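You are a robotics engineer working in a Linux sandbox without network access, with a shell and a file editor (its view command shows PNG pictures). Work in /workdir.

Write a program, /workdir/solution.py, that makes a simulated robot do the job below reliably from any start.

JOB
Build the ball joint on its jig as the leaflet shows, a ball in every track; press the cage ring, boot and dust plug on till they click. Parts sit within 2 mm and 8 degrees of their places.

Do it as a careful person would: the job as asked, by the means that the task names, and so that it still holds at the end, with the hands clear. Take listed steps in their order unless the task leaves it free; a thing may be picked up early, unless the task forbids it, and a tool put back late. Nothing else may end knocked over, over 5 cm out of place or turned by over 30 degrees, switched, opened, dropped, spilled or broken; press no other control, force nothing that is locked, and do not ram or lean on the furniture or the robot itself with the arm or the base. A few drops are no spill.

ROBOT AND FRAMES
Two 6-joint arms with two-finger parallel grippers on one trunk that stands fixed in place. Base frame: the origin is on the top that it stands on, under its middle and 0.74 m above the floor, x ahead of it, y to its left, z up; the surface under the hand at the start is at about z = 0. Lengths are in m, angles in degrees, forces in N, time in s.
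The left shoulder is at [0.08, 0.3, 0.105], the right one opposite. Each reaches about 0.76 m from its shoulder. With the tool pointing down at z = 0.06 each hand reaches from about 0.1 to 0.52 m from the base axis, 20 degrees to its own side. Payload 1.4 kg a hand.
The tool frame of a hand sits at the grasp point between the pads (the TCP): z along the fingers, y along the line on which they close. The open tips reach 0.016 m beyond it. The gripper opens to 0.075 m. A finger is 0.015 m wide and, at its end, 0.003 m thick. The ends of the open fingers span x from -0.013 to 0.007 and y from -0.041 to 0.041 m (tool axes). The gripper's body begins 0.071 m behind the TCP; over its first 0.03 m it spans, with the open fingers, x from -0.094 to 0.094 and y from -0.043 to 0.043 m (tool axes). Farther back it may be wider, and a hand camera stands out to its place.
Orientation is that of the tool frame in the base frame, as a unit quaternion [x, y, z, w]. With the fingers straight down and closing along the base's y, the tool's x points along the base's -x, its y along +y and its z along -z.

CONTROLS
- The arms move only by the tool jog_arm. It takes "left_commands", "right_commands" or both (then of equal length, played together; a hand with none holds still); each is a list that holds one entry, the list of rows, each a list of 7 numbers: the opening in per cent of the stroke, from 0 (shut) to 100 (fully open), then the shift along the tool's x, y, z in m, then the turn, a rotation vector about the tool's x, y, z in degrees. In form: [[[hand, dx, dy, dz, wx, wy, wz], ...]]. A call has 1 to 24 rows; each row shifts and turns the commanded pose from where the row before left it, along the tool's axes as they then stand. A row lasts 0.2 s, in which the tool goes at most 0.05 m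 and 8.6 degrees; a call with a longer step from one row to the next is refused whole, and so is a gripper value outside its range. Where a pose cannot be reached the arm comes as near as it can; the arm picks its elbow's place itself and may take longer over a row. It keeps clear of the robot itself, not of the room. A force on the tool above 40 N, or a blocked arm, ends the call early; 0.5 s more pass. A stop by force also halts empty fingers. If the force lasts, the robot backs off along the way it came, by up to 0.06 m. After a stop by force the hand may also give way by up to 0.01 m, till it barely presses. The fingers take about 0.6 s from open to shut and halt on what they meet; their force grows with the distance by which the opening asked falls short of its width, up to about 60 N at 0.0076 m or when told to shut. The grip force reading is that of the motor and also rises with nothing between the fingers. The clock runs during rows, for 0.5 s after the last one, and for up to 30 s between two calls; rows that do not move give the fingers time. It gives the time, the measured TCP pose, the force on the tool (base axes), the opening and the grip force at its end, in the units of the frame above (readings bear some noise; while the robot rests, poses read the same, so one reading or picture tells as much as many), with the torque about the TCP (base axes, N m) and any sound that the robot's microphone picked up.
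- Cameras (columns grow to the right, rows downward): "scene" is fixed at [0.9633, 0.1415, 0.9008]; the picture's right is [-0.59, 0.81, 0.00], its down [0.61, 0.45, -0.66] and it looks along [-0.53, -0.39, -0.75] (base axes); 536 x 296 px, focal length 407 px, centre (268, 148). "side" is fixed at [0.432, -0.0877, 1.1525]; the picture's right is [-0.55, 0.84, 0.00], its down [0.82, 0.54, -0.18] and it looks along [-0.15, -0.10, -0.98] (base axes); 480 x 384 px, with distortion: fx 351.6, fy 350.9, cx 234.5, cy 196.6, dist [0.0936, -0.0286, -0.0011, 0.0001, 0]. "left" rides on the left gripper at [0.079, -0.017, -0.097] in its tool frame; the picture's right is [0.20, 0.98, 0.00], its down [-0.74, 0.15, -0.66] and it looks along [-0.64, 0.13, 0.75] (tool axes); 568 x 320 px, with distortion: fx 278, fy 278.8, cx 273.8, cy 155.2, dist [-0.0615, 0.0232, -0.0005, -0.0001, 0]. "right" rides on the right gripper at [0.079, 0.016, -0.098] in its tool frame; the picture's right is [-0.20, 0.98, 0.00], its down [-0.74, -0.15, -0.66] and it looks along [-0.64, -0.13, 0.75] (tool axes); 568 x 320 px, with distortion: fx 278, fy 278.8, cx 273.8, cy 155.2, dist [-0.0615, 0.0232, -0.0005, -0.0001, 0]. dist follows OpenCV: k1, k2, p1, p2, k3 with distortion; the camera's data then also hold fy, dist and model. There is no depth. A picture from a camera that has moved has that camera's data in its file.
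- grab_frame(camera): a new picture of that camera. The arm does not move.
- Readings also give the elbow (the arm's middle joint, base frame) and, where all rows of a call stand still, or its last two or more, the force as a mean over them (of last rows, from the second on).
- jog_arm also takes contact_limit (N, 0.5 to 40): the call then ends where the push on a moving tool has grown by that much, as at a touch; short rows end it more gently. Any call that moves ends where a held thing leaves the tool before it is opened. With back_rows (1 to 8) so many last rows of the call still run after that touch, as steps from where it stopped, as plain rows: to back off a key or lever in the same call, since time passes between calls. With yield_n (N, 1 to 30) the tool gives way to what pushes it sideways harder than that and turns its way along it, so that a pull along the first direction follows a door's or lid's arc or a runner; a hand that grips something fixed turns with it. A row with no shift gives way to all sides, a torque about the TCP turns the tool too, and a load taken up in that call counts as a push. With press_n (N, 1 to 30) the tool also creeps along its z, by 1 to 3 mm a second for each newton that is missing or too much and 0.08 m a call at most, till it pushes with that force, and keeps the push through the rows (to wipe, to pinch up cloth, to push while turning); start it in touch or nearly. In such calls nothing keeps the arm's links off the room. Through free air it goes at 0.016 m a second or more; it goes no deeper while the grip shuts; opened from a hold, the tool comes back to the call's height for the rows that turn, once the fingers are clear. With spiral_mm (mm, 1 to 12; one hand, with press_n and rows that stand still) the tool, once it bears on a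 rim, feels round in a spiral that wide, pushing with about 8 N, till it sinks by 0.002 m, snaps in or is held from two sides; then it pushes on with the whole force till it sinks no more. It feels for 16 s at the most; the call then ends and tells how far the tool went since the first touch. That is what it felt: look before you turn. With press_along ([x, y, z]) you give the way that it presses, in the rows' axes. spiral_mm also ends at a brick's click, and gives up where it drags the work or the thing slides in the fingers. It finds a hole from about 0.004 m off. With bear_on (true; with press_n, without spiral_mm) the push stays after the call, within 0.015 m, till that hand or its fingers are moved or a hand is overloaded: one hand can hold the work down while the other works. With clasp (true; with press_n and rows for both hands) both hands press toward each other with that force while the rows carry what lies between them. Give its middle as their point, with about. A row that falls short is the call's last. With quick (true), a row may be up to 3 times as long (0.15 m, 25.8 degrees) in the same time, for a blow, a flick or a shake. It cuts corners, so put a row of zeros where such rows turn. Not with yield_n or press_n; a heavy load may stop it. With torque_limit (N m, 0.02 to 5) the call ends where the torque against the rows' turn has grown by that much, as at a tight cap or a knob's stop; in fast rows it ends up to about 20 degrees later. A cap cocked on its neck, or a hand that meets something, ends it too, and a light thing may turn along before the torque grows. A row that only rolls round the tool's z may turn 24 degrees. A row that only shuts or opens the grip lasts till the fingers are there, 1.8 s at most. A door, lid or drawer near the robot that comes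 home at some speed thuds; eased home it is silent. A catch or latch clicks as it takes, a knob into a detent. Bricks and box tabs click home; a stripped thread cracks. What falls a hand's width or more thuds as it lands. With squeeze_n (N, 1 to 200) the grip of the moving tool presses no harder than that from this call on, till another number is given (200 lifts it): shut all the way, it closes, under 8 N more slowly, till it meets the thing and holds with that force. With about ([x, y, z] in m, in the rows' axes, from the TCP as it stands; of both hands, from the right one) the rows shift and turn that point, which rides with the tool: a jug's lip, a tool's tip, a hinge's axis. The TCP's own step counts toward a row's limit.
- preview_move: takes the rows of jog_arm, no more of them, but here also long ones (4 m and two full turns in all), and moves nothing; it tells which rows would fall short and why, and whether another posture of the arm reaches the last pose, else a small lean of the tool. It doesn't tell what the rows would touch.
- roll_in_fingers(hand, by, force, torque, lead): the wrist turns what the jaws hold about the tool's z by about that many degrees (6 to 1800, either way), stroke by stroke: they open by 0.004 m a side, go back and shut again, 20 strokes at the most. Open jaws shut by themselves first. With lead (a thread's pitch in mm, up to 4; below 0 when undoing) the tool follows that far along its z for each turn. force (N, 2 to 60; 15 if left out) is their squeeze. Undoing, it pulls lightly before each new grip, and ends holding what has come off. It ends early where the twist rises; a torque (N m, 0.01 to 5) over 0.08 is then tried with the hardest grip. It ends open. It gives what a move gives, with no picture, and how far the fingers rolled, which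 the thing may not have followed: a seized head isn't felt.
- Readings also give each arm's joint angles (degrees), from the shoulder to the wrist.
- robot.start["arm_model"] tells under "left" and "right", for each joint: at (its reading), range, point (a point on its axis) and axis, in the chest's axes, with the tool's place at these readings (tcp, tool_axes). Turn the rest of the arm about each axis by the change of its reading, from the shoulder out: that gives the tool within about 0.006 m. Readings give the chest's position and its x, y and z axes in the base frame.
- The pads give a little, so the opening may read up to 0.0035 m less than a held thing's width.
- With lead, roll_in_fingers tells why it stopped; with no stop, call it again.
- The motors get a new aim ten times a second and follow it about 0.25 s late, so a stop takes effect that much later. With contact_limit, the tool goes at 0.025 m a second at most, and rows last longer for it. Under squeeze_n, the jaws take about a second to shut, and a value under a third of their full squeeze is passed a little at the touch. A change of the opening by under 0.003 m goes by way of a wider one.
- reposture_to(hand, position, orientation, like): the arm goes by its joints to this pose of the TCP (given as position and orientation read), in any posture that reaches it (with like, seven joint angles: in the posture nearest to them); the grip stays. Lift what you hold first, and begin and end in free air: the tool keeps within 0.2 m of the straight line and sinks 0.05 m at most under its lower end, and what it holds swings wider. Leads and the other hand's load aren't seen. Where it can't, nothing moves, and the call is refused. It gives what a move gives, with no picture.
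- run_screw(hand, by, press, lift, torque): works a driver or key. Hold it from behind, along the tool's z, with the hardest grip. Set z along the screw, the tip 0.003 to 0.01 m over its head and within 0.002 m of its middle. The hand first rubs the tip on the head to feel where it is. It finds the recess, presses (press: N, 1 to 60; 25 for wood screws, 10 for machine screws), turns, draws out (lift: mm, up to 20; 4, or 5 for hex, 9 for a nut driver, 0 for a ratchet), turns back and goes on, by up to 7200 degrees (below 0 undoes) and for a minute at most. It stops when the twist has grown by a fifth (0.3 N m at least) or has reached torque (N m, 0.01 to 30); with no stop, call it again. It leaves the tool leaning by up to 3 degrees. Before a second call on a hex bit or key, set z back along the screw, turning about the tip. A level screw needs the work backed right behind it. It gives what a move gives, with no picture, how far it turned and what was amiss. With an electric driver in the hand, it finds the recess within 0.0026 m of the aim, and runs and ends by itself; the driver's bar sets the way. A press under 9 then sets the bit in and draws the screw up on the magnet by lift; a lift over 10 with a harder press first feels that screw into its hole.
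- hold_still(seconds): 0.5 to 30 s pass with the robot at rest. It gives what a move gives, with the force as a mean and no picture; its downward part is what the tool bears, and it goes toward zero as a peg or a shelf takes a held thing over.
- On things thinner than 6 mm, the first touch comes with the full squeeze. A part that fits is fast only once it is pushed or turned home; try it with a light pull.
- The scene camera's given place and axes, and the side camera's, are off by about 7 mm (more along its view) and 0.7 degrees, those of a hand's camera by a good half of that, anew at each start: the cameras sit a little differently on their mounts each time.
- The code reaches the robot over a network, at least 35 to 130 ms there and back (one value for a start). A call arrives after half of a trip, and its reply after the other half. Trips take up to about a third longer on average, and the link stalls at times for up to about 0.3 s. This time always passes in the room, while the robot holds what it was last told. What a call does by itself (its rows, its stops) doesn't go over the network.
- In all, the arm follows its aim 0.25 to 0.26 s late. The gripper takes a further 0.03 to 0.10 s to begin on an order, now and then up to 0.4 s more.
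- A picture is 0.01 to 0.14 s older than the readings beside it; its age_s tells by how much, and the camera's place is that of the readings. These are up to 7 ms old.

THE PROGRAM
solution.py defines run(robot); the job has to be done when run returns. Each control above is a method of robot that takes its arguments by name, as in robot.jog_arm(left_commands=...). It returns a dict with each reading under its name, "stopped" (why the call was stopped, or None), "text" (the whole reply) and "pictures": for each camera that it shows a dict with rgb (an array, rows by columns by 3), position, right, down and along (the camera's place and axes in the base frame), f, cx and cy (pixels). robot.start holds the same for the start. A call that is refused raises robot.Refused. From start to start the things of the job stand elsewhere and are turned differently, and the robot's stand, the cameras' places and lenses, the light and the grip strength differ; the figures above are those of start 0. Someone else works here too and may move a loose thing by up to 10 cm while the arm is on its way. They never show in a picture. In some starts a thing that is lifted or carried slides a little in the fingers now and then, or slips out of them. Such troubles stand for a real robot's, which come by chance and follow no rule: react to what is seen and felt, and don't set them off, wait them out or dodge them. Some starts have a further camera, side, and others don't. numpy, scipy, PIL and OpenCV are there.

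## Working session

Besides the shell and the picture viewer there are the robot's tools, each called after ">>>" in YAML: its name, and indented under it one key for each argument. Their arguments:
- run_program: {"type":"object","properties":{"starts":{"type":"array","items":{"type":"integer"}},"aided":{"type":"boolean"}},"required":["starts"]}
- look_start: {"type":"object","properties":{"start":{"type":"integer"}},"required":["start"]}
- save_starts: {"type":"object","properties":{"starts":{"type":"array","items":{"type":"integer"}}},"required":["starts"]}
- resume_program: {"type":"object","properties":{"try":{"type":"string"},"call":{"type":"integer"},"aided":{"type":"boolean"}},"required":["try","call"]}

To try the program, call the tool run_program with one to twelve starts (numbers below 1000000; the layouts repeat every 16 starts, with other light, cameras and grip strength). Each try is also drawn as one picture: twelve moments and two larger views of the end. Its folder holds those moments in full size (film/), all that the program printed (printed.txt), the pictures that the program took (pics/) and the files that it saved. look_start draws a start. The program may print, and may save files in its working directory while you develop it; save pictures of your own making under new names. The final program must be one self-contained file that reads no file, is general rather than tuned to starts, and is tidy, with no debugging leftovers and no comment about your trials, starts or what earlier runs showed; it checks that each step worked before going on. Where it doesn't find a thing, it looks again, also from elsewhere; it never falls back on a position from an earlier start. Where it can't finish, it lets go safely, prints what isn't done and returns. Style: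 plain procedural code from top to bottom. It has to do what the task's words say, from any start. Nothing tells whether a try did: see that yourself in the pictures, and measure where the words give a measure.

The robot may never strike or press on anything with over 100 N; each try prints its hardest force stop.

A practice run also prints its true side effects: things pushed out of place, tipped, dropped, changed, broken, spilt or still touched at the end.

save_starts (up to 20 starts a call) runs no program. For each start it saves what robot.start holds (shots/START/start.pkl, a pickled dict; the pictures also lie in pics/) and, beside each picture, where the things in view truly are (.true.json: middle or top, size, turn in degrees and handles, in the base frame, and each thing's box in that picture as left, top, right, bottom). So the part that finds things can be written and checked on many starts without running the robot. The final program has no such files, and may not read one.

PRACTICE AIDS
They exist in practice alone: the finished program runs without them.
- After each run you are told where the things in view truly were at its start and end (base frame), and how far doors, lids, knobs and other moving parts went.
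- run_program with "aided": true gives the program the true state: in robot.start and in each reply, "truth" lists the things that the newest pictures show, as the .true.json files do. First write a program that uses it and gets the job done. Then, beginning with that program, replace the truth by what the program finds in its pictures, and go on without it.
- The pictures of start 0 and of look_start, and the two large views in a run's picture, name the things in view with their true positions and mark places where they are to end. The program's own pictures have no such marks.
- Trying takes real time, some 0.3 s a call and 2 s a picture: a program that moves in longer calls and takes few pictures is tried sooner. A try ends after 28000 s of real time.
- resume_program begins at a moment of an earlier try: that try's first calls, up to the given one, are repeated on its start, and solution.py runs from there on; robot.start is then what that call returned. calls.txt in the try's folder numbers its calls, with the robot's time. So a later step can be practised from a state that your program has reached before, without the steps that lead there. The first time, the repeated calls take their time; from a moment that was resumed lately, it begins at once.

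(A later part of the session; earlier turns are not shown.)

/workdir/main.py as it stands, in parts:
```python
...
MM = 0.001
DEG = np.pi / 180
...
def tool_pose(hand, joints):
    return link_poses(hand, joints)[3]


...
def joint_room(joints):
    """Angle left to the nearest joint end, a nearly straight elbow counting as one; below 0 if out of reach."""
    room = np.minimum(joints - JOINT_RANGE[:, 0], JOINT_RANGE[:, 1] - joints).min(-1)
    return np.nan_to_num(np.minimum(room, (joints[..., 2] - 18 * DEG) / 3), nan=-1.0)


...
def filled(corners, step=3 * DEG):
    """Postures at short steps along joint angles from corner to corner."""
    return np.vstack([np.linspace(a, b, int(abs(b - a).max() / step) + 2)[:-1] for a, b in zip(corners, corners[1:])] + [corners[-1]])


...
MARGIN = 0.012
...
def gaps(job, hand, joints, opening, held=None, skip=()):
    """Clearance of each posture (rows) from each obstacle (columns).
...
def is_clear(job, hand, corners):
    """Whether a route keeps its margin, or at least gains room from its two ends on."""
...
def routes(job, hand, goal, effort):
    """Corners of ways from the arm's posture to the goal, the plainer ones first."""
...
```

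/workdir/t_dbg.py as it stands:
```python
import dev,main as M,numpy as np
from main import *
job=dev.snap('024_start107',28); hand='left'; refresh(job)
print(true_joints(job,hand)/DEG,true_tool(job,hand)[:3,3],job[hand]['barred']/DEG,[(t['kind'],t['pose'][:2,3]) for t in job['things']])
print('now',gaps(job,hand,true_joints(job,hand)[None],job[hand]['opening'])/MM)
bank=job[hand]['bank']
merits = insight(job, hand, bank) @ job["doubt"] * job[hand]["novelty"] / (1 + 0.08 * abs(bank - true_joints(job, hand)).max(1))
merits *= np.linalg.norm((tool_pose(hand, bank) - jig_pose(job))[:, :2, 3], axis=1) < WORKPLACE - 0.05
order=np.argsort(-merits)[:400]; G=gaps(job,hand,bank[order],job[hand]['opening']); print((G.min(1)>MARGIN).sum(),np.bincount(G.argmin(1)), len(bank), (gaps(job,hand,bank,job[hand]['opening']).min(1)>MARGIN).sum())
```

```bash
cd /workdir && cat src/p12*.py src/p13*.py; cat solution.py dev2.py
```

```text
# ---------------------------------------------------------------- putting a part in its place

SNAPPING = ("cage ring", "boot", "dust plug")
TOLERANCES = {"inner race": 1.3 * MM, "ball": 1.5 * MM, "outer race": 0.8 * MM}


def easiest_hold(job, hand, places, costs_at):
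    """The place, turned within the held part's symmetry, that is easiest to reach; None if none can be."""
    thing = job[hand]["held"]
    kind, turns = thing["kind"], turn("z", np.arange(0, 2 * np.pi - 1e-6, SHAPES[thing["kind"]]["period"] or 15 * DEG))
    holds_ = turns @ inverse(thing["in_tool"])
    if kind == "ball":
        holds_ = grasps(kind).reshape(-1, 4, 4)
        holds_[:, :3, 3] = [0, 0, BALL] - holds_[:, :3, :3] @ apply(thing["in_tool"], [0, 0, BALL])
    costs = np.array([costs_at(place, holds_) for place in places])
    if not np.isfinite(costs).any():
        return None
    which, how = np.unravel_index(costs.argmin(), costs.shape)
    if kind == "ball":
        thing["in_tool"] = inverse(holds_[how])
        return places[which]
    return places[which] @ turns[how]


def tool_for(job, hand, seat, height):
    """The tool's pose with the held part's foot that high over a seat, which is given relative to the jig."""
    return jig_pose(job) @ seat @ shift(z=height) @ inverse(job[hand]["held"]["in_tool"])


def off_seat(job, hand, seat):
    """The held part's pose relative to its seat."""
    return inverse(jig_pose(job) @ seat) @ true_tool(job, hand) @ job[hand]["held"]["in_tool"]


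def carry(job, hand, seat, height, lowest):
    """Bring the held part to a height over a seat, from where it can go on down to the lowest height."""
    goal, down = (joints_for(hand, tool_for(job, hand, seat, z)) for z in (height, lowest))
    take_turn(job, hand, goal[None])
    if joint_room(np.array([goal, down])).min() < 0 or not travel(job, hand, goal, GENTLE, onward=[down]):
        bar(job, hand, np.nan_to_num(goal, nan=9.0))
        raise Mishap("there is no clear way for the %s" % job[hand]["held"]["kind"])


def let_go(job, hand, place, pose, rise):
    """Take the load off the arm, open the fingers a little and lift them away."""
    thing = job[hand]["held"]
    go_straight(job, hand, true_tool(job, hand), SLOW, push=0)
    set_grip(job, hand, GRIPS[thing["kind"]][1] * MM + 6 * MM)
    job[hand]["held"], job["released"], thing["place"] = None, thing if place == "jig" else None, place
    set_pose(job, thing, pose)
    lift(job, hand, rise)
    chart_obstacles(job)


def set_down(job, hand, spot=None):
    """Put the held part on a free spot of the bench."""
    thing, here = job[hand]["held"], true_tool(job, hand)[:3, 3]
    kind, over = thing["kind"], CLUTTER + MARGIN
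    spots = [spot] if spot is not None else sorted(free_spots(job, kind), key=lambda spot: np.linalg.norm(spot[:3, 3] - here))[:8]
    spot = easiest_hold(job, hand, spots, lambda spot, holds_: pose_costs(job, hand, spot @ holds_, over, open_width(kind)))
    if spot is None:
        raise Trouble("there is no room to set the %s down" % kind)
    seat = inverse(jig_pose(job)) @ spot
    carry(job, hand, seat, over, 0.0)
    go_straight(job, hand, tool_for(job, hand, seat, 4 * MM), SLOW)
    thing["borne"] = False
    go_straight(job, hand, tool_for(job, hand, seat, -1.5 * MM), SLOW, push=0)
    thing["merit"] = 0.5
    let_go(job, hand, "bench", spot, pick_rise(dict(thing, pose=spot)))


def check_both(job, hand):
    """Measure the held part and the jig in one picture."""
    view = look(job, hand)
    check_held(job, hand, view)
    return check_jig(job, hand, view)


def glance_past(job, hand):
    """Step aside to see the jig past the held part."""
    here = true_tool(job, hand)
    for side in (-0.08, 0.08):
        goal = joints_for(hand, here @ shift(y=side))
        if joint_room(goal) > 0 and travel(job, hand, goal, GENTLE, effort=0) and check_jig(job, hand):
            return


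def line_up(job, hand, seat, height, tolerance):
    """Bring the held part over its seat, looking at both, till it is within the tolerance."""
    for _ in range(4):
        go_straight(job, hand, tool_for(job, hand, seat, height), SLOW)
        settle(job, hand, tool_for(job, hand, seat, height), tolerance)
        check_both(job, hand)
        off = off_seat(job, hand, seat)
        note(job, "off %s %.1f tilt %.1f" % (off[:3, 3] / MM, yaw_of(off) / DEG, tilt_of(off) / DEG), None, None)
        if np.linalg.norm(off[:2, 3]) < 1.4 * tolerance and tilt_of(off) < 1.5 * DEG:
            return


def feel_round(job, hand, seat, radius):
    """Bear lightly on the rim and slide the part round in a small circle, twisting it to and fro."""
    height, keyed = off_seat(job, hand, seat)[2, 3], SHAPES[job[hand]["held"]["kind"]]["period"] > 0
    angles = np.linspace(0, 2 * np.pi, 13)
    seats = [seat @ shift(radius * np.cos(a), radius * np.sin(a)) @ turn("z", keyed * radius / 0.03 * np.sin(2 * a)) for a in angles]
    path = joints_for(hand, np.array([tool_for(job, hand, place, height) for place in seats + [seat]]))
    if joint_room(path).min() < 0:
        raise Mishap("a pose is out of the %s arm's reach" % hand)
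    follow(job, hand, path, SLOW / 3, push=3.0)


def lower_in(job, hand, seat, height, entered):
    """Lower the held part to a height, feeling round till its foot is below the height entered."""
    go_straight(job, hand, tool_for(job, hand, seat, height), SLOW / 2, push=0)
    for radius in (0.0, 1.0 * MM, 1.8 * MM, 2.6 * MM):
        if radius:
            feel_round(job, hand, seat, radius)
            go_straight(job, hand, tool_for(job, hand, seat, max(height, off_seat(job, hand, seat)[2, 3] - 3 * MM)), SLOW, push=0)
        check_both(job, hand)
        off = off_seat(job, hand, seat)
        note(job, "down %s %.1f tilt %.1f of %.1f %s" % (off[:3, 3] / MM, yaw_of(off) / DEG, tilt_of(off) / DEG, height / MM, job["heard"]), None, None)
        if off[2, 3] < entered or "snap" in job["heard"]:
            return
    raise Mishap("the %s does not go in" % job[hand]["held"]["kind"])


def press_home(job, hand, seat, sits):
    """Press harder step by step till the part is heard to snap in."""
    for force in (5.0, 9.0, 14.0, 20.0, 26.0):
        if "snap" in job["heard"]:
            break
        go_straight(job, hand, tool_for(job, hand, seat, sits), SLOW, push=force)
        note(job, "press %.0f %s %s" % (force, off_seat(job, hand, seat)[:3, 3] / MM, job["heard"]), None, None)
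    if "snap" not in job["heard"]:
        raise Mishap("the %s did not click" % job[hand]["held"]["kind"])


def mount_part(job, hand):
    """Carry the held part to the jig and put it in its place."""
    thing = job[hand]["held"]
    kind = thing["kind"]
    sits, meets, over = np.array(HEIGHTS[kind]) * MM
    seat = easiest_hold(job, hand, free_seats(job, kind), lambda seat, holds_: seat_costs(job, hand, kind, seat, holds_))
    if seat is None:
        set_down(job, hand)
        raise Mishap("the %s has to be taken anew" % kind)
    carry(job, hand, seat, over, release_height(kind, inverse(thing["in_tool"])))
    if not check_both(job, hand):
        glance_past(job, hand)
        carry(job, hand, seat, over, release_height(kind, inverse(thing["in_tool"])))
    settle(job, hand, tool_for(job, hand, seat, over), 2 * MM)
    line_up(job, hand, seat, meets + 3 * MM, TOLERANCES.get(kind, 0.6 * MM))
    job["heard"], loose = "", release_height(kind, inverse(thing["in_tool"]))
    if kind == "ball":
        go_straight(job, hand, tool_for(job, hand, seat, loose), SLOW, push=0)
    elif kind in SNAPPING:
        lower_in(job, hand, seat, max(sits, meets - 6 * MM), max(sits + 1.5 * MM, meets - 2.5 * MM))
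        press_home(job, hand, seat, sits)
    else:
        lower_in(job, hand, seat, loose - (loose == sits) * MM, loose + 1.7 * MM)
    thing["borne"] = False
    let_go(job, hand, "jig", jig_pose(job) @ seat @ shift(z=sits), over - loose)


# ---------------------------------------------------------------- checking the work

def sheen(job, view, seat):
    """Above 0 if a track shows the busy sheen of a ball, below 0 if it looks empty, 0 if the view does not tell."""
    middle = apply(jig_pose(job) @ seat, [0, 0, HEIGHTS["ball"][0] * MM + BALL])
    toward, things = view["camera"][:3, 3] - middle, [thing for thing in job["things"] if thing["kind"] != "ball"]
    disc = np.array([(a, b) for a in range(-7, 8) for b in range(-7, 8) if a * a + b * b < 51]) * 0.07
    cap = middle + BALL * unit(0.9 * unit(unit(toward) + [0, 0, 1]) + disc @ np.linalg.svd([toward])[2][1:])
    race = apply(jig_pose(job), circle(37.3, RACE_TOP / MM + 1)[:, :3] * MM)
    cap, race = (project(view, points[in_sight(view, points, things)]) for points in (cap, race))
    if len(cap) < 0.7 * len(disc) or len(race) < 10 or np.linalg.norm(toward) > 0.17 and unit(toward)[2] < 0.7:
        return 0.0
    energy, blue = sample(view["energy"], cap), view["tones"][..., 2]
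    return np.mean(energy / (energy + 300)) + np.percentile(sample(blue, cap), 90) / np.median(sample(blue, race)) - 1.5


def filled_tracks(job, hand, seats, belief):
    """Those of the tracks that hold a ball. The views add to the belief till it is firm for each."""
    votes = np.full(len(seats), belief)
    for view in jig_views(job, hand):
        votes += [sheen(job, view, seat) for seat in seats]
        note(job, "tracks %s" % votes, view, None)
        if (abs(votes) > 0.2).all():
            break
    return [seat for seat, vote in zip(seats, votes) if vote > 0]


def is_seated(kind, off):
    """Whether a part is in its place, given its pose relative to that."""
    period = SHAPES[kind]["period"]
    turned = period and abs(wrap(yaw_of(off), period)) > 6 * DEG
    return np.linalg.norm(off[:2, 3]) < 2.8 * MM and abs(off[2, 3]) < 2.8 * MM and tilt_of(off) < 4 * DEG and not turned


def sits_right(job, hand, thing):
    """Whether a part is seen in the place over which it was let go."""
    kind = thing["kind"]
    if kind == "ball":
        return bool(filled_tracks(job, hand, [upright(thing["from_jig"], 0.0)], 0.1))
    for view in jig_views(job, hand):
        fit = locate(view, thing, spread((1, 1, 2), (1, 1, 3)), others_than(job, thing))
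        note(job, "mounted " + kind, view, fit)
        if fit is not None and fit["score"] > LEAST_SCORE[kind] - 0.05 and is_seated(kind, inverse(thing["pose"]) @ fit["pose"]):
            return True
    return False


def search_jig(job, hand, kind):
    """Look for a lost part on the jig, in its place or perched there. Two views have to agree on it."""
    sits, meets, _ = np.array(HEIGHTS[kind]) * MM
    seats = free_seats(job, kind)
    if kind == "ball":
        for seat in filled_tracks(job, hand, seats, -0.1) if mounted(job, "inner race") else []:
            job["things"].append(set_pose(job, {"kind": kind, "place": "jig"}, jig_pose(job) @ seat @ shift(z=sits)))
        return
    leans = [np.eye(4)] + [turn("z", a) @ turn("x", 12 * DEG) @ turn("z", -a) for a in np.arange(6) * SIXTH]
    variants = [lean @ heading for lean in leans for heading in headings(kind, 10 * DEG) or [np.eye(4)]]
    part, glimpses = {"kind": kind, "place": "bench", "merit": 0.2}, []
    for view in jig_views(job, hand):
        mark_bare(job, view)
        for from_jig in glimpses:
            fit = locate(view, dict(part, pose=jig_pose(job) @ from_jig), spread(1.2, 2), mounted(job))
            note(job, "perched " + kind, view, fit)
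            if part_merit(view, kind, fit) > 0:
                place = jig_pose(job) @ seats[0] @ shift(z=sits)
                home = is_seated(kind, inverse(place) @ fit["pose"]) and (kind not in SNAPPING or "snap" in job["heard"])
                job["things"].append(set_pose(job, dict(part, place="jig"), place) if home else set_pose(job, part, fit["pose"]))
                return
        fit = locate(view, dict(part, pose=jig_pose(job) @ seats[0] @ shift(z=meets)), spread(8, 5), mounted(job), variants=variants)
        note(job, "perched " + kind, view, fit)
        if part_merit(view, kind, fit) > 0:
            glimpses.append(inverse(jig_pose(job)) @ fit["pose"])


def check_released(job):
    """Account for the part that last left the fingers: it sits in its place, or it has to be sought."""
    thing = job["released"]
    if thing["place"] != "jig" or not sits_right(job, thing["hand"], thing):
        print("the %s is not in its place" % thing["kind"])
        thing["place"] = "unknown"
        forget(job, thing)
        suspect(job, thing["pose"][:3, 3], 0.2 if thing["kind"] == "ball" else 0.1)
        if np.linalg.norm((thing["pose"] - jig_pose(job))[:2, 3]) < 0.11:
            search_jig(job, thing["hand"], thing["kind"])
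    job["released"] = None


# ---------------------------------------------------------------- the job

ORDER = ["outer race", "ball cage", "inner race"] + ["ball"] * 6 + ["cage ring", "boot", "dust plug"]


def still_to_fit(job):
    kinds = list(ORDER)
    for thing in job["things"][1:]:
        if thing["place"] == "jig":
            kinds.remove(thing["kind"])
    return kinds


def recover(job):
    """After a mishap: note what has slipped out of the fingers, and lift the working hand clear."""
    for hand in [hand for hand in SIDE if "calibrated" in job[hand] and not job[hand]["parked"]]:
        send_commands(job, hand, [], SLOW, rest=3)
        thing = job[hand]["held"]
        if thing is not None and job[hand]["opening"] < 5 * MM:
            refresh(job)
            forget(job, thing)
            job[hand]["held"], job["released"] = None, thing
        lift_clear(job, hand)


def fit_part(job, kind, aside=False):
    """Get one part into its place, or only the balls on the plate aside, trying again after each mishap."""
    failures, done, job["searches"] = 0, len(mounted(job)), 0
    for _ in range(20):
        try:
            hand = next((hand for hand in SIDE if job[hand]["held"]), None)
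            if hand is not None and (aside or failures % 3 == 0):
                set_down(job, hand)
                hand = None
            if hand is None and job["released"] is not None:
                check_released(job)
            if len(mounted(job)) > done or aside and not on_plate(job):
                return
            if hand is None:
                hand, spot = take(job, kind, aside)
                failures = 0
                if spot is not None:
                    set_down(job, hand, spot)
                    continue
            mount_part(job, hand)
        except Mishap as mishap:
            print("trying again:", mishap)
            failures += 1
            for _ in range(3):
                with suppress(Mishap):
                    recover(job)
                    break
    raise Trouble("the %s could not be fitted" % kind)


def prepare(job):
    """Find the jig, correct the nearer arm by it, look the bench over, and take balls off the jig's plate."""
    start_filter(job)
    start_arms(job)
    hand = find_jig(job)
    start_chart(job)
    start_search(job)
    take_turn(job, hand)
    for _ in range(6):
        if missing(job):
            search_once(job, [hand])
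    with suppress(Trouble):
        fit_part(job, "ball", aside=True)


def stand_clear(job):
    """Set down what is still held and draw the arms that have worked back from the jig."""
    for hand in SIDE:
        if job[hand]["held"] is not None:
            set_down(job, hand)
        if "calibrated" in job[hand] and not job[hand]["parked"]:
            park(job, hand)


def run(robot):
    job = {"robot": robot, "things": [], "heard": "", "released": None, "dice": np.random.default_rng(1)}
    try:
        prepare(job)
        while still_to_fit(job):
            fit_part(job, still_to_fit(job)[0])
        print("the ball joint is built")
    except (Trouble, robot.Refused) as trouble:
        print("stopped: %s. Not fitted: %s" % (trouble, ", ".join(still_to_fit(job))))
    try:
        stand_clear(job)
    except (Trouble, robot.Refused) as trouble:
        print("the arms could not be drawn back:", trouble)
import sys; sys.path.insert(0,'/workdir')
from main import *
import dev2
def body(job):
    prepare(job); print('missing',missing(job))
    while still_to_fit(job):
        kind=still_to_fit(job)[0]; job['snap'](kind); fit_part(job,kind)
    job['snap']('end'); stand_clear(job); print('DONE'); print('DONE',file=sys.__stdout__)
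def run(robot): dev2.wrap_run(robot,body)
"""dev run wrapper: logging, notes, pickled job for resuming"""
import zlib,resource,sys,pickle,traceback,time,numpy as np,main as M,dev
from main import *
NAME={'steel ball':'ball','rubber boot':'boot'}
def wrap_run(robot,body,resume=None):
    R=dev.Proxy(robot); notes=[]; nf=open('notes.pkl','wb'); sys.stdout=open('out.txt','w',buffering=1); snaps={}
    if resume:
        src,n=resume; job=dev.snap(src,n); base=n
    else: job={'heard':'','released':None,'things':[],'dice':np.random.default_rng(1)}; base=0
    def truth(kind,pose):
        T=[t for t in (R.truth or []) if NAME.get(t['name'],t['name'])==kind]
        if not T: return ''
        c=apply(pose,[0,0,SHAPES[kind]['height']/2]); t=min(T,key=lambda t:np.linalg.norm(t['centre']-c))
        return 'TRUE c %s d %s yaw %.1f tilt %s'%(np.array(t['centre'])/MM,(c-t['centre'])/MM,wrap(t['yaw']+30,60),t['tilt'])
    def note(what,view=None,fit=None):
        if what=='observe': what+=' '+' '.join('%s%d,%d:%.2f'%(t['kind'][:1] if t['kind']=='ball' else t['kind'][-4:],*(t['pose'][:2,3]/MM),t['merit']) for t in on_bench(job))
        k=what.replace('held ','').replace('mounted ','').replace('perched ','').split(' ')[0:2]; kind=next((x for x in (' '.join(k),k[0]) if x in SHAPES),None)
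        print(base+len(R.log),'#%d'%len(notes) if view else '',what,'' if fit is None else '%.2f %d %s y%.1f t%.1f %s'%(fit['score'],fit['points'],fit['pose'][:3,3]/MM,wrap(yaw_of(fit['pose'])/DEG,60),tilt_of(fit['pose'])/DEG,truth(kind,fit['pose']) if kind else ''))
        if view:
            v=dev.slim(view); v.pop('hues',0); v.pop('bare',0); v.update(truth=R.truth,jig=jig_pose(job),things=[dict(t) for t in job['things']],call=base+len(R.log),bench=np.median(job[view['hand']].get('bench samples',[[0,0,0]])[-1500:],0))
            notes.append(0); pickle.dump((what,v,fit),nf); nf.flush()
    def snap(label):
        n=base+len(R.log); open('snap%d.pkl'%n,'wb').write(zlib.compress(pickle.dumps({k:v for k,v in job.items() if k not in('robot','note','snap')}),1)); print('SNAP',n,label,'clock',resource.getrusage(0).ru_maxrss//1024)
    job.update(robot=R,note=note,snap=snap)
    try: body(job)
    except Exception: snap('fail'); traceback.print_exc(file=sys.stdout); print(traceback.format_exc()[-300:],file=sys.__stdout__)
    finally:
        R.log=[(n,k,{a:b for a,b in r.items() if a!='pictures'}) for n,k,r in R.log]; R.save()
```

```bash
cd /workdir && cat src/p01*.py src/p02*.py src/p06*.py; cat runs/024_start107/out.txt | cut -c1-200 | tail -40
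```

```text
"""Build the ball joint on its jig: outer race, ball cage, inner race, six balls, cage ring, boot, dust plug.

The hand cameras find each part by fitting its known edges to a picture. The jig serves as the
target against which the arms' readings are corrected. Lengths are in m, angles in radians unless
a name says otherwise, and poses are 4 x 4 matrices.
"""
import re
from contextlib import suppress

import cv2
import numpy as np
from scipy import ndimage
from scipy.spatial.transform import Rotation

MM = 0.001
DEG = np.pi / 180
SIXTH = np.pi / 3
SIDE = {"left": 1.0, "right": -1.0}
OTHER = {"left": "right", "right": "left"}


class Trouble(Exception):
    """The job cannot go on; the message says why."""


class Mishap(Trouble):
    """A step did not work out, but may if it is tried again."""


class OutOfReach(Mishap):
    """The robot would not go all the way, to keep clear of itself."""


# ---------------------------------------------------------------- poses

def turn(axis, angle):
    """Pose, or stack of poses, turned about the x, y or z axis."""
    angle = np.asarray(angle, float)
    i, j = {"x": (1, 2), "y": (2, 0), "z": (0, 1)}[axis]
    pose = np.tile(np.eye(4), angle.shape + (1, 1))
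    pose[..., i, i] = pose[..., j, j] = np.cos(angle)
    pose[..., j, i] = np.sin(angle)
    pose[..., i, j] = -np.sin(angle)
    return pose


def shift(x=0.0, y=0.0, z=0.0):
    pose = np.eye(4)
    pose[:3, 3] = x, y, z
    return pose


def step_to_pose(step):
    """Pose from a shift and a rotation vector."""
    pose = shift(*step[:3])
    pose[:3, :3] = Rotation.from_rotvec(step[3:]).as_matrix()
    return pose


def pose_to_step(pose):
    return np.r_[pose[:3, 3], Rotation.from_matrix(pose[:3, :3]).as_rotvec()]


def inverse(pose):
    return np.linalg.inv(pose)


def apply(pose, points):
    return np.asarray(points) @ pose[:3, :3].T + pose[:3, 3]


def unit(vectors):
    return vectors / np.linalg.norm(vectors, axis=-1, keepdims=True)


def wrap(angle, period=2 * np.pi):
    return (angle + period / 2) % period - period / 2


def yaw_of(pose):
    return np.arctan2(pose[1, 0], pose[0, 0])


def tilt_of(pose):
    return np.arccos(np.clip(pose[2, 2], -1, 1))


def upright(pose, z=None):
    """The same place and heading without any tilt."""
    return shift(pose[0, 3], pose[1, 3], pose[2, 3] if z is None else z) @ turn("z", yaw_of(pose))


def pointing(heading, pitch=0.0):
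    """Tool orientation: fingers down, camera facing the heading, the tips lifted forward by the pitch."""
    return turn("z", heading) @ turn("y", np.pi - pitch)


def spread(shift_mm, turn_deg):
    """Covariance of a pose from its standard deviations along and about the three axes."""
    return np.diag(np.r_[np.broadcast_to(shift_mm, 3) * MM, np.broadcast_to(turn_deg, 3) * DEG] ** 2)


# ---------------------------------------------------------------- the arms' geometry

UPPER_ARM, FOREARM, WRIST, TOOL = 0.264, (0.245, 0.06), 0.074, (0.044, 0.1662)
JOINT_RANGE = np.array([[-148, 173], [-88, 118], [2, 175], [-88, 88], [2, 178], [-118, 118]]) * DEG
STROKE = 0.075
TIP = 0.016


def shoulder(hand):
    return np.array([0.06, 0.3 * SIDE[hand], 0.105])


def link_poses(hand, joints):
    """Poses of upper arm, forearm, wrist and tool for one set of joint angles or a stack of them."""
    side, q = SIDE[hand], np.moveaxis(np.asarray(joints), -1, 0)
    upper = shift(*shoulder(hand)) @ turn("z", -side * q[0]) @ shift(0.02) @ turn("y", q[1])
    fore = upper @ shift(z=UPPER_ARM) @ turn("y", q[2] - np.pi / 2)
    wrist = fore @ shift(FOREARM[0], 0, FOREARM[1]) @ turn("y", q[3] - np.pi / 2) @ shift(z=-WRIST)
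    tool = wrist @ turn("x", side * (q[4] - np.pi / 2)) @ turn("z", side * q[5]) @ turn("y", np.pi)
    return upper, fore, wrist, tool @ shift(TOOL[0], 0, TOOL[1])


def tool_pose(hand, joints):
    return link_poses(hand, joints)[3]


def joints_for(hand, pose):
    """Joint angles for a tool pose or a stack of them; NaN where it is too far away."""
    side = SIDE[hand]
    wrist = (pose @ shift(-TOOL[0], 0, -TOOL[1]))[..., :3, 3] - shoulder(hand)
    heading = np.arctan2(wrist[..., 1], wrist[..., 0])
    local = turn("z", -heading) @ pose @ turn("y", np.pi)
    lean = np.arctan2(local[..., 0, 2], local[..., 2, 2])
    out = np.hypot(wrist[..., 0], wrist[..., 1]) - 0.02 + WRIST * np.sin(lean)
    up = wrist[..., 2] + WRIST * np.cos(lean)
    fore = np.hypot(*FOREARM)
    cos = (out ** 2 + up ** 2 - UPPER_ARM ** 2 - fore ** 2) / (2 * UPPER_ARM * fore)
    bend = np.arccos(np.where(abs(cos) <= 1, cos, np.nan))
    lift = np.arctan2(out, up) - np.arctan2(fore * np.sin(bend), UPPER_ARM + fore * cos)
    elbow = bend + np.arctan2(FOREARM[1], FOREARM[0])
    sway = np.pi / 2 - side * np.arcsin(np.clip(local[..., 1, 2], -1, 1))
    roll = side * np.arctan2(local[..., 1, 0], local[..., 1, 1])
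    return np.stack([-side * heading, lift, elbow, np.pi + lean - lift - elbow, sway, roll], -1)


def joint_room(joints):
    """Angle left to the nearest joint end, a nearly straight elbow counting as one; below 0 if out of reach."""
    room = np.minimum(joints - JOINT_RANGE[:, 0], JOINT_RANGE[:, 1] - joints).min(-1)
    return np.nan_to_num(np.minimum(room, (joints[..., 2] - 18 * DEG) / 3), nan=-1.0)


def beads(start, end, count):
    """Spheres (x, y, z, radius in mm) in a row."""
    return np.linspace(start, end, count) * MM


def link_spheres(hand, opening):
    """Spheres that enclose upper arm, forearm, wrist and tool, each in its own frame."""
    tool = [beads((-44, 0, -170, 38), (-44, 0, -110, 38), 3), beads((20, 0, -135, 14), (60, 0, -112, 14), 3),
            beads((86, -17 * SIDE[hand], -106, 20), (86, -17 * SIDE[hand], -106, 20), 1)]
    for side in (-1, 1):
        y = side * opening / MM / 2
        tool += [beads((-78, side * 28, -86, 20), (-10, side * 28, -86, 20), 3),
                 beads((3, y + side * 1.3, 13, 3), (2, y + side * 3.7, -10, 4), 4),
                 beads((-4.5, y + side * 1.3, 13, 3), (-22, y + side * 3.7, -10, 4), 4),
                 beads((-1, y + side * 7, -24, 8), (-6, y + side * 13, -54, 14), 3),
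                 beads((-30, y + side * 7, -24, 8), (-78, y + side * 10, -70, 16), 4)]
    return [beads((0, 0, 60, 40), (0, 0, 264, 42), 6),
            np.vstack([beads((10, 0, 25, 42), (50, 0, 60, 42), 2), beads((95, 0, 60, 36), (245, 0, 60, 40), 5)]),
            beads((45, 0, 45, 34), (65, 0, 0, 38), 2), np.vstack(tool)]


def arm_spheres(hand, joints, opening, load=None):
    """Middles (postures, spheres, 3) and radii of the spheres of an arm and its load, and each one's link."""
    local = link_spheres(hand, opening)
    if load is not None:
        local[3] = np.vstack([local[3], load])
    poses = link_poses(hand, np.atleast_2d(joints))
    middles = [(pose[:, :3, :3] @ part[:, :3].T + pose[:, :3, 3:]).transpose(0, 2, 1) for pose, part in zip(poses, local)]
    return np.concatenate(middles, 1), np.vstack(local)[:, 3], np.repeat(range(4), [len(part) for part in local])


# ---------------------------------------------------------------- moving an arm
#
# A joint follows its command like a spring with friction. So each command leads the wanted angle by
# the friction in the direction of travel, by what the wanted push bends the joint, and by a bias that
# is learnt from where the joint came to rest.

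FRICTION = np.array([0.3, 0.62, 0.47, 0.6, 0.52, 0.42]) * DEG
STIFFNESS = np.array([80.0, 80.0, 80.0, 10.0, 10.0, 10.0])
WEIGHTS = {"outer race": 4.2, "inner race": 2.0, "boot": 0.8}
FAST, GENTLE, SLOW = 0.04, 0.02, 0.008


def read_joints(hand, reply):
    pose = tool_pose(hand, np.delete(reply[hand + "_joint angles"], 2) * DEG)
    pose[:3, 3] = reply[hand + "_position"]
    return joints_for(hand, pose)


def start_arms(job):
    for hand in SIDE:
        joints = read_joints(hand, job["robot"].start)
        job[hand] = {"joints": joints, "command": joints, "bias": np.zeros(6), "slack": np.zeros(6), "lead": np.zeros(6),
                     "grip": 100.0, "held": None, "parked": False, "blocks": 0, "barred": np.full((1, 6), 9.0)}
    take_readings(job, job["robot"].start)


def take_readings(job, reply):
    job["heard"] += str(reply.get("heard") or "")
    for hand in SIDE:
        arm, joints = job[hand], read_joints(hand, reply)
        travel = joints - arm["joints"]
        let_drift(job, hand, abs(travel))
        arm.update(joints=joints, slack=np.clip(arm["slack"] + travel / (0.15 * DEG), -1, 1), opening=reply[hand + "_opening"])


def jacobian(hand, joints):
    """Motion of the tool (shift and turn in base axes) with each joint."""
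    poses = tool_pose(hand, joints + np.vstack([np.zeros(6), np.eye(6) * 1e-6]))
    turns = Rotation.from_matrix(poses[1:, :3, :3] @ poses[0, :3, :3].T).as_rotvec()
    return np.c_[poses[1:, :3, 3] - poses[0, :3, 3], turns].T * 1e6


def weight(hand, joints, thing):
    """The wrench with which the tool holds a thing up."""
    if thing is None or not thing["borne"]:
        return np.zeros(6)
    force = np.array([0, 0, WEIGHTS.get(thing["kind"], 0.0)])
    return np.r_[force, np.cross(tool_pose(hand, joints)[:3, :3] @ thing["in_tool"][:3, 3], force)]


def filled(corners, step=3 * DEG):
    """Postures at short steps along joint angles from corner to corner."""
    return np.vstack([np.linspace(a, b, int(abs(b - a).max() / step) + 2)[:-1] for a, b in zip(corners, corners[1:])] + [corners[-1]])


def rows_through(job, hand, stops):
    """The robot's rows that lead from the first of these commanded postures through the others."""
    poses = tool_pose(hand, np.array(stops))
    steps = [pose_to_step(inverse(a) @ b) for a, b in zip(poses, poses[1:])]
    return [[float(v) for v in np.r_[job[hand]["grip"], step[:3], step[3:] / DEG]] for step in steps]


def bar(job, hand, joints):
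    """Remember a posture that the robot will not take."""
    job[hand]["barred"] = np.vstack([job[hand]["barred"], joints])


def robot_allows(job, hand, corners):
    """Ask the robot whether it would go this way, for it keeps clear of itself by rules of its own."""
    arm, path = job[hand], filled(corners, DEG)
    stops = path[np.linspace(0, len(path) - 1, 25).astype(int)[1:]]
    rows = rows_through(job, hand, np.vstack([arm["command"], stops - joint_errors(job, hand) + arm["bias"]]))
    try:
        text = job["robot"].preview_move(**{hand + "_commands": [rows]})["text"]
    except job["robot"].Refused:
        return False
    short = re.search(r"fall short: row (\d+)", text)
    if short:
        bar(job, hand, stops[[int(short.group(1)) - 1] + [-1] * ("no clear posture" in text)])
    return not short


def send_commands(job, hand, stretches, pace, rest=0, **options):
    """Lead the arm's command through stretches of joint angles."""
    arm, stops = job[hand], [job[hand]["command"]]
    for stretch in stretches:
        dense = filled(np.vstack([stops[-1], stretch]), 1.5 * DEG)
        poses = tool_pose(hand, dense)
        turned = Rotation.from_matrix(poses[1:, :3, :3] @ poses[:-1, :3, :3].transpose(0, 2, 1)).magnitude()
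        turned = np.maximum(turned, abs(np.diff(dense, axis=0)).max(1)) / min(8 * DEG, 5 * pace)
        effort = np.r_[0, np.cumsum(np.maximum(np.linalg.norm(np.diff(poses[:, :3, 3], axis=0), axis=1) / pace, turned))]
        marks = np.linspace(0, effort[-1], int(effort[-1]) + 2)[1:]
        stops += list(np.array([np.interp(marks, effort, angles) for angles in dense.T]).T)
    stops += [stops[-1]] * rest
    rows = rows_through(job, hand, stops)
    for first in range(0, len(rows), 24):
        reply = job["robot"].jog_arm(**{hand + "_commands": [rows[first:first + 24]]}, **options)
        take_readings(job, reply)
        arm["command"] = stops[min(first + 24, len(rows))]
        if reply["stopped"] or "out of reach" in reply["text"]:
            aim = arm["command"] + joint_errors(job, hand)
            arm.update(command=arm["joints"] + arm["bias"], lead=np.zeros(6))
            if "out of reach" in reply["text"]:
                bar(job, hand, aim)
                raise OutOfReach("the %s arm fell short" % hand)
            if "blocked" in reply["stopped"]:
                bar(job, hand, aim)
                arm["blocks"] += 1
                if arm["blocks"] == 4:
                    raise Trouble("the %s arm keeps running into something" % hand)
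            raise Mishap("the %s arm was stopped (%s)" % (hand, reply["stopped"]))


def follow(job, hand, path, pace, push=None):
    """Go along a path of true joint angles; in touch with something, push is the force with which to bear down on it."""
    arm = job[hand]
    lead, furthest, commands = arm["lead"].copy(), true_joints(job, hand), []
    for joints in path:
        moves = abs(joints - furthest) > 0.06 * DEG
        lead, furthest = np.where(moves, np.sign(joints - furthest), lead), np.where(moves, joints, furthest)
        errors = joint_errors(job, hand, slack=np.where(abs(lead) == 1, lead, arm["slack"]))
        wrench = weight(hand, joints, arm["held"]) - [0, 0, push or 0, 0, 0, 0]
        commands.append(joints - errors + arm["bias"] + FRICTION * lead + jacobian(hand, joints).T @ wrench / STIFFNESS)
        if len(commands) == 1:
            take_up = arm["command"] + 0.8 * FRICTION * (lead - arm["lead"])
    before = arm["joints"]
    send_commands(job, hand, [take_up, commands] if len(path) > 1 else [commands], pace)
    moved = abs(arm["joints"] - before) > 0.08 * DEG
    arm["lead"], arm["slack"] = lead, np.where(moved & (len(path) > 1) & (abs(lead) == 1), lead, arm["slack"])
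    if push is None:
        miss = path[-1] - true_joints(job, hand)
        arm["bias"] = arm["bias"] + np.where(moved, 0.35, np.where(miss * lead > 0, 0.7, 0)) * miss


def straight_path(hand, start, end):
    """Joint angles along the straight way between two tool poses."""
    step = pose_to_step(inverse(start) @ end)
    count = int(max(np.linalg.norm(step[:3]) / (6 * MM), np.linalg.norm(step[3:]) / (4 * DEG))) + 1
    return joints_for(hand, np.array([start @ step_to_pose(step * k / count) for k in range(1, count + 1)]))


def set_grip(job, hand, opening, squeeze=200.0):
    job[hand]["grip"] = float(np.clip(opening / STROKE * 100, 0, 100))
    send_commands(job, hand, [], SLOW, rest=1, squeeze_n=squeeze)


def settle(job, hand, pose, tolerance=0.6 * MM, tries=5):
    """Correct what is left between the tool and a pose near by, in free air."""
    for _ in range(tries):
        joints, tool = true_joints(job, hand), true_tool(job, hand)
        miss = pose[:3, 3] - tool[:3, 3]
        turned = np.linalg.norm(pose_to_step(inverse(tool) @ pose)[3:]) > 0.6 * DEG
        if not turned and np.linalg.norm(miss * [1, 1, 0.5]) < tolerance:
            return
        if turned:
            joints = joints_for(hand, pose)
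        else:
            joints[:3] += np.linalg.solve(jacobian(hand, joints)[:3, :3], miss)
        if joint_room(joints) < 0:
            raise Mishap("a pose is out of the %s arm's reach" % hand)
        follow(job, hand, [joints], SLOW)


7 #0 recognise 0.88 0.82 561 [289.3  168.88   1.7 ] y1.4 t1.0 
7 #1 jig 0.82 561 [289.29 168.9    1.73] y1.4 t1.0 
10 #2 jig 0.85 563 [278.24 165.64  -1.48] y1.8 t0.2 
13 #3 jig 0.80 517 [278.03 174.85   0.37] y0.2 t0.5 
16 #4 jig 0.79 558 [275.93 169.43   0.67] y0.5 t0.6 
19 #5 jig 0.83 567 [275.26 173.86  -1.94] y0.4 t0.5 
22 #6 jig 0.38 528 [276.07 174.51  -4.45] y0.5 t0.8 
27 #7 jig 0.72 545 [273.62 169.86  -4.06] y0.5 t1.2 
27 #8 observe cage273,314:0.10 plug406,124:0.23 b311,133:0.17 b325,211:0.11 
27 #9 observe cage273,314:0.10 plug406,124:0.23 b311,133:0.16 b324,209:0.36 race364,300:0.08 ring318,57:0.22 b233,53:0.25 b215,-16:0.03 
27 #10 observe plug406,124:0.23 b311,133:0.19 b324,209:0.43 ring318,57:0.22 b233,56:0.50 race153,56:0.18 cage271,315:0.16 race366,300:0.12 b83,-121:0.25 b301,-90:0.17 b265,-89:0.02 b299,-53:0.00 
27 #11 observe plug406,124:0.23 b313,132:0.32 b324,209:0.43 b233,56:0.50 race153,56:0.18 cage271,315:0.16 race366,300:0.12 b83,-121:0.25 b301,-90:0.17 b265,-89:0.02 b299,-53:0.00 ring319,58:0.23 
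27 #12 observe plug406,124:0.23 b313,132:0.30 b322,207:0.50 b236,55:0.50 race153,56:0.18 cage271,315:0.16 race366,300:0.12 b83,-121:0.25 b301,-90:0.17 b265,-89:0.02 b299,-53:0.00 ring319,58:0.23 b132,
SNAP 28 fail clock 427
Traceback (most recent call last):
  File "/workdir/dev2.py", line 25, in wrap_run
    try: body(job)
         ~~~~^^^^^
  File "solution.py", line 5, in body
    prepare(job); print('missing',missing(job))
    ~~~~~~~^^^^^
  File "/workdir/main.py", line 2289, in prepare
    search_once(job, [hand])
    ~~~~~~~~~~~^^^^^^^^^^^^^
  File "/workdir/main.py", line 1569, in search_once
    raise Trouble("no arm can get to a place to look from")
main.Trouble: no arm can get to a place to look from
```

```bash
cd /workdir && cat >> t_dbg.py <<'E'
free=order[G.min(1)>MARGIN]
import time
for idx in free[:6]:
    goal=bank[idx]; print('goal',goal/DEG,tool_pose(hand,goal)[:3,3])
    for k,corners in enumerate(routes(job,hand,goal,20)):
        path=filled(corners); room=gaps(job,hand,path,job[hand]['opening'])
        w=np.unravel_index(room.argmin(),room.shape)
        if k in (0,3,7,8,9,10,11,12): print('  ',k,len(path),'jr %.1f'%(joint_room(path).min()/DEG),'worst',w,'%.0f'%(room.min()/MM),tool_pose(hand,path[w[0]])[:3,3],is_clear(job,hand,corners))
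E
python3 t_dbg.py
```

```text
[137.8  -12.59 113.35  78.67 102.    79.66] [-0.1   0.17  0.13] [[515.66 515.66 515.66 515.66 515.66 515.66]] [('jig', array([0.28, 0.17])), ('dust plug', array([0.41, 0.12])), ('ball', array([0.31, 0.13])), ('ball', array([0.32, 0.21])), ('ball', array([0.24, 0.06])), ('outer race', array([0.15, 0.06])), ('ball cage', array([0.27, 0.32])), ('inner race', array([0.37, 0.3 ])), ('ball', array([ 0.08, -0.12])), ('ball', array([ 0.3 , -0.09])), ('ball', array([ 0.27, -0.09])), ('ball', array([ 0.3 , -0.05])), ('cage ring', array([0.32, 0.06])), ('ball', array([0.13, 0.19]))]
now [[  73.81   38.81  372.61  398.83  618.    125.81   44.57  135.73  126.9  3715.95  325.92  470.46  389.19  402.87  338.59  241.55  360.89  403.77  321.51  438.75  411.65  421.56  389.48  240.72]]
332 [  0 269   5   0   0   0  76  21  14   0  15] 2505 1886
goal [ 72.08  -0.91 105.08  75.92  94.63  91.05] [0.11 0.04 0.12]
   0 23 jr 9.3 worst (np.int64(7), np.int64(6)) -35 [-0.06  0.1   0.13] False
   3 25 jr 9.3 worst (np.int64(8), np.int64(6)) -35 [-0.06  0.1   0.13] False
   7 25 jr 9.3 worst (np.int64(8), np.int64(6)) -35 [-0.06  0.1   0.13] False
   8 24 jr 9.3 worst (np.int64(7), np.int64(6)) -35 [-0.06  0.1   0.13] False
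   9 25 jr 9.3 worst (np.int64(8), np.int64(6)) -38 [-0.05  0.09  0.14] False
   10 30 jr 3.0 worst (np.int64(9), np.int64(6)) -57 [-0.08  0.08  0.14] False
   11 34 jr 3.0 worst (np.int64(8), np.int64(6)) -35 [-0.06  0.1   0.12] False
   12 24 jr 9.3 worst (np.int64(8), np.int64(6)) -28 [-0.04  0.1   0.12] False
goal [ 71.7   21.2   75.11  79.92 100.75  70.55] [ 0.17 -0.05  0.14]
   0 24 jr 8.1 worst (np.int64(7), np.int64(6)) -56 [-0.07  0.08  0.14] False
   3 26 jr 8.1 worst (np.int64(8), np.int64(6)) -56 [-0.07  0.08  0.14] False
   7 28 jr 3.2 worst (np.int64(8), np.int64(6)) -49 [-0.06  0.09  0.15] False
   8 24 jr 8.1 worst (np.int64(16), np.int64(6)) -45 [ 0.04 -0.01  0.15] False
   9 26 jr 8.1 worst (np.int64(9), np.int64(6)) -46 [-0.05  0.08  0.12] False
   10 31 jr 2.1 worst (np.int64(9), np.int64(6)) -67 [-0.09  0.07  0.15] False
   11 33 jr 2.1 worst (np.int64(8), np.int64(6)) -56 [-0.07  0.08  0.14] False
   12 24 jr 8.1 worst (np.int64(7), np.int64(6)) -50 [-0.06  0.09  0.14] False
goal [ 77.11   5.83  99.88  70.43 104.09  74.54] [0.13 0.   0.11]
   0 22 jr 9.3 worst (np.int64(8), np.int64(6)) -48 [-0.05  0.08  0.13] False
   3 24 jr 9.3 worst (np.int64(9), np.int64(6)) -48 [-0.05  0.08  0.13] False
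   7 28 jr 4.5 worst (np.int64(8), np.int64(6)) -42 [-0.06  0.09  0.15] False
   8 22 jr 9.3 worst (np.int64(7), np.int64(6)) -38 [-0.05  0.09  0.14] False
   9 23 jr 9.3 worst (np.int64(8), np.int64(6)) -52 [-0.07  0.09  0.11] False
   10 26 jr 8.4 worst (np.int64(8), np.int64(6)) -57 [-0.05  0.04  0.1 ] False
   11 28 jr 8.4 worst (np.int64(9), np.int64(6)) -60 [-0.04  0.06  0.12] False
   12 22 jr 8.7 worst (np.int64(7), np.int64(6)) -19 [-0.03  0.09  0.15] False
goal [60.13  6.56 91.94 77.12 98.36 62.24] [0.2  0.03 0.15]
   0 27 jr 9.3 worst (np.int64(7), np.int64(6)) -39 [-0.05  0.1   0.14] False
   3 29 jr 9.3 worst (np.int64(8), np.int64(6)) -39 [-0.05  0.1   0.14] False
   7 31 jr 5.1 worst (np.int64(8), np.int64(6)) -36 [-0.05  0.1   0.14] False
   8 28 jr 9.3 worst (np.int64(7), np.int64(6)) -39 [-0.05  0.1   0.14] False
   9 29 jr 9.3 worst (np.int64(9), np.int64(6)) -44 [-0.05  0.08  0.14] False
   10 31 jr 2.1 worst (np.int64(8), np.int64(6)) -28 [-0.04  0.1   0.12] False
   11 37 jr 2.1 worst (np.int64(13), np.int64(6)) -60 [-0.07  0.06  0.16] False
   12 28 jr 9.3 worst (np.int64(7), np.int64(6)) -38 [-0.05  0.09  0.14] False
goal [72.93 14.77 89.59 72.62 96.31 64.4 ] [ 0.14 -0.02  0.11]
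   0 23 jr 9.3 worst (np.int64(7), np.int64(6)) -57 [-0.06  0.08  0.13] False
   3 25 jr 9.3 worst (np.int64(8), np.int64(6)) -57 [-0.06  0.08  0.13] False
   7 29 jr 2.0 worst (np.int64(8), np.int64(6)) -53 [-0.06  0.08  0.15] False
   8 32 jr 9.3 worst (np.int64(7), np.int64(6)) -35 [-0.06  0.1   0.13] False
   9 25 jr 9.3 worst (np.int64(8), np.int64(6)) -62 [-0.07  0.07  0.13] False
   10 31 jr 6.1 worst (np.int64(7), np.int64(6)) -57 [-0.06  0.08  0.13] False
   11 29 jr 6.1 worst (np.int64(8), np.int64(6)) -68 [-0.09  0.08  0.13] False
   12 33 jr 9.3 worst (np.int64(16), np.int64(6)) -67 [-0.11  0.02  0.14] False
goal [ 59.4   -4.55 104.86  80.28 103.62 -87.48] [0.26 0.13 0.16]
   0 57 jr 7.7 worst (np.int64(15), np.int64(6)) -27 [-0.02  0.13  0.14] False
   3 59 jr 7.7 worst (np.int64(16), np.int64(6)) -27 [-0.02  0.13  0.14] False
   7 59 jr 5.0 worst (np.int64(16), np.int64(6)) -26 [-0.02  0.13  0.14] False
   8 63 jr 7.7 worst (np.int64(26), np.int64(6)) -32 [0.02 0.12 0.12] False
   9 70 jr 7.7 worst (np.int64(9), np.int64(6)) -28 [-0.04  0.1   0.12] False
   10 70 jr 7.7 worst (np.int64(7), np.int64(6)) -28 [-0.05  0.11  0.13] False
   11 60 jr 7.7 worst (np.int64(11), np.int64(6)) -36 [-0.04  0.1   0.12] False
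   12 58 jr 7.7 worst (np.int64(8), np.int64(6)) -24 [-0.04  0.11  0.13] False
```

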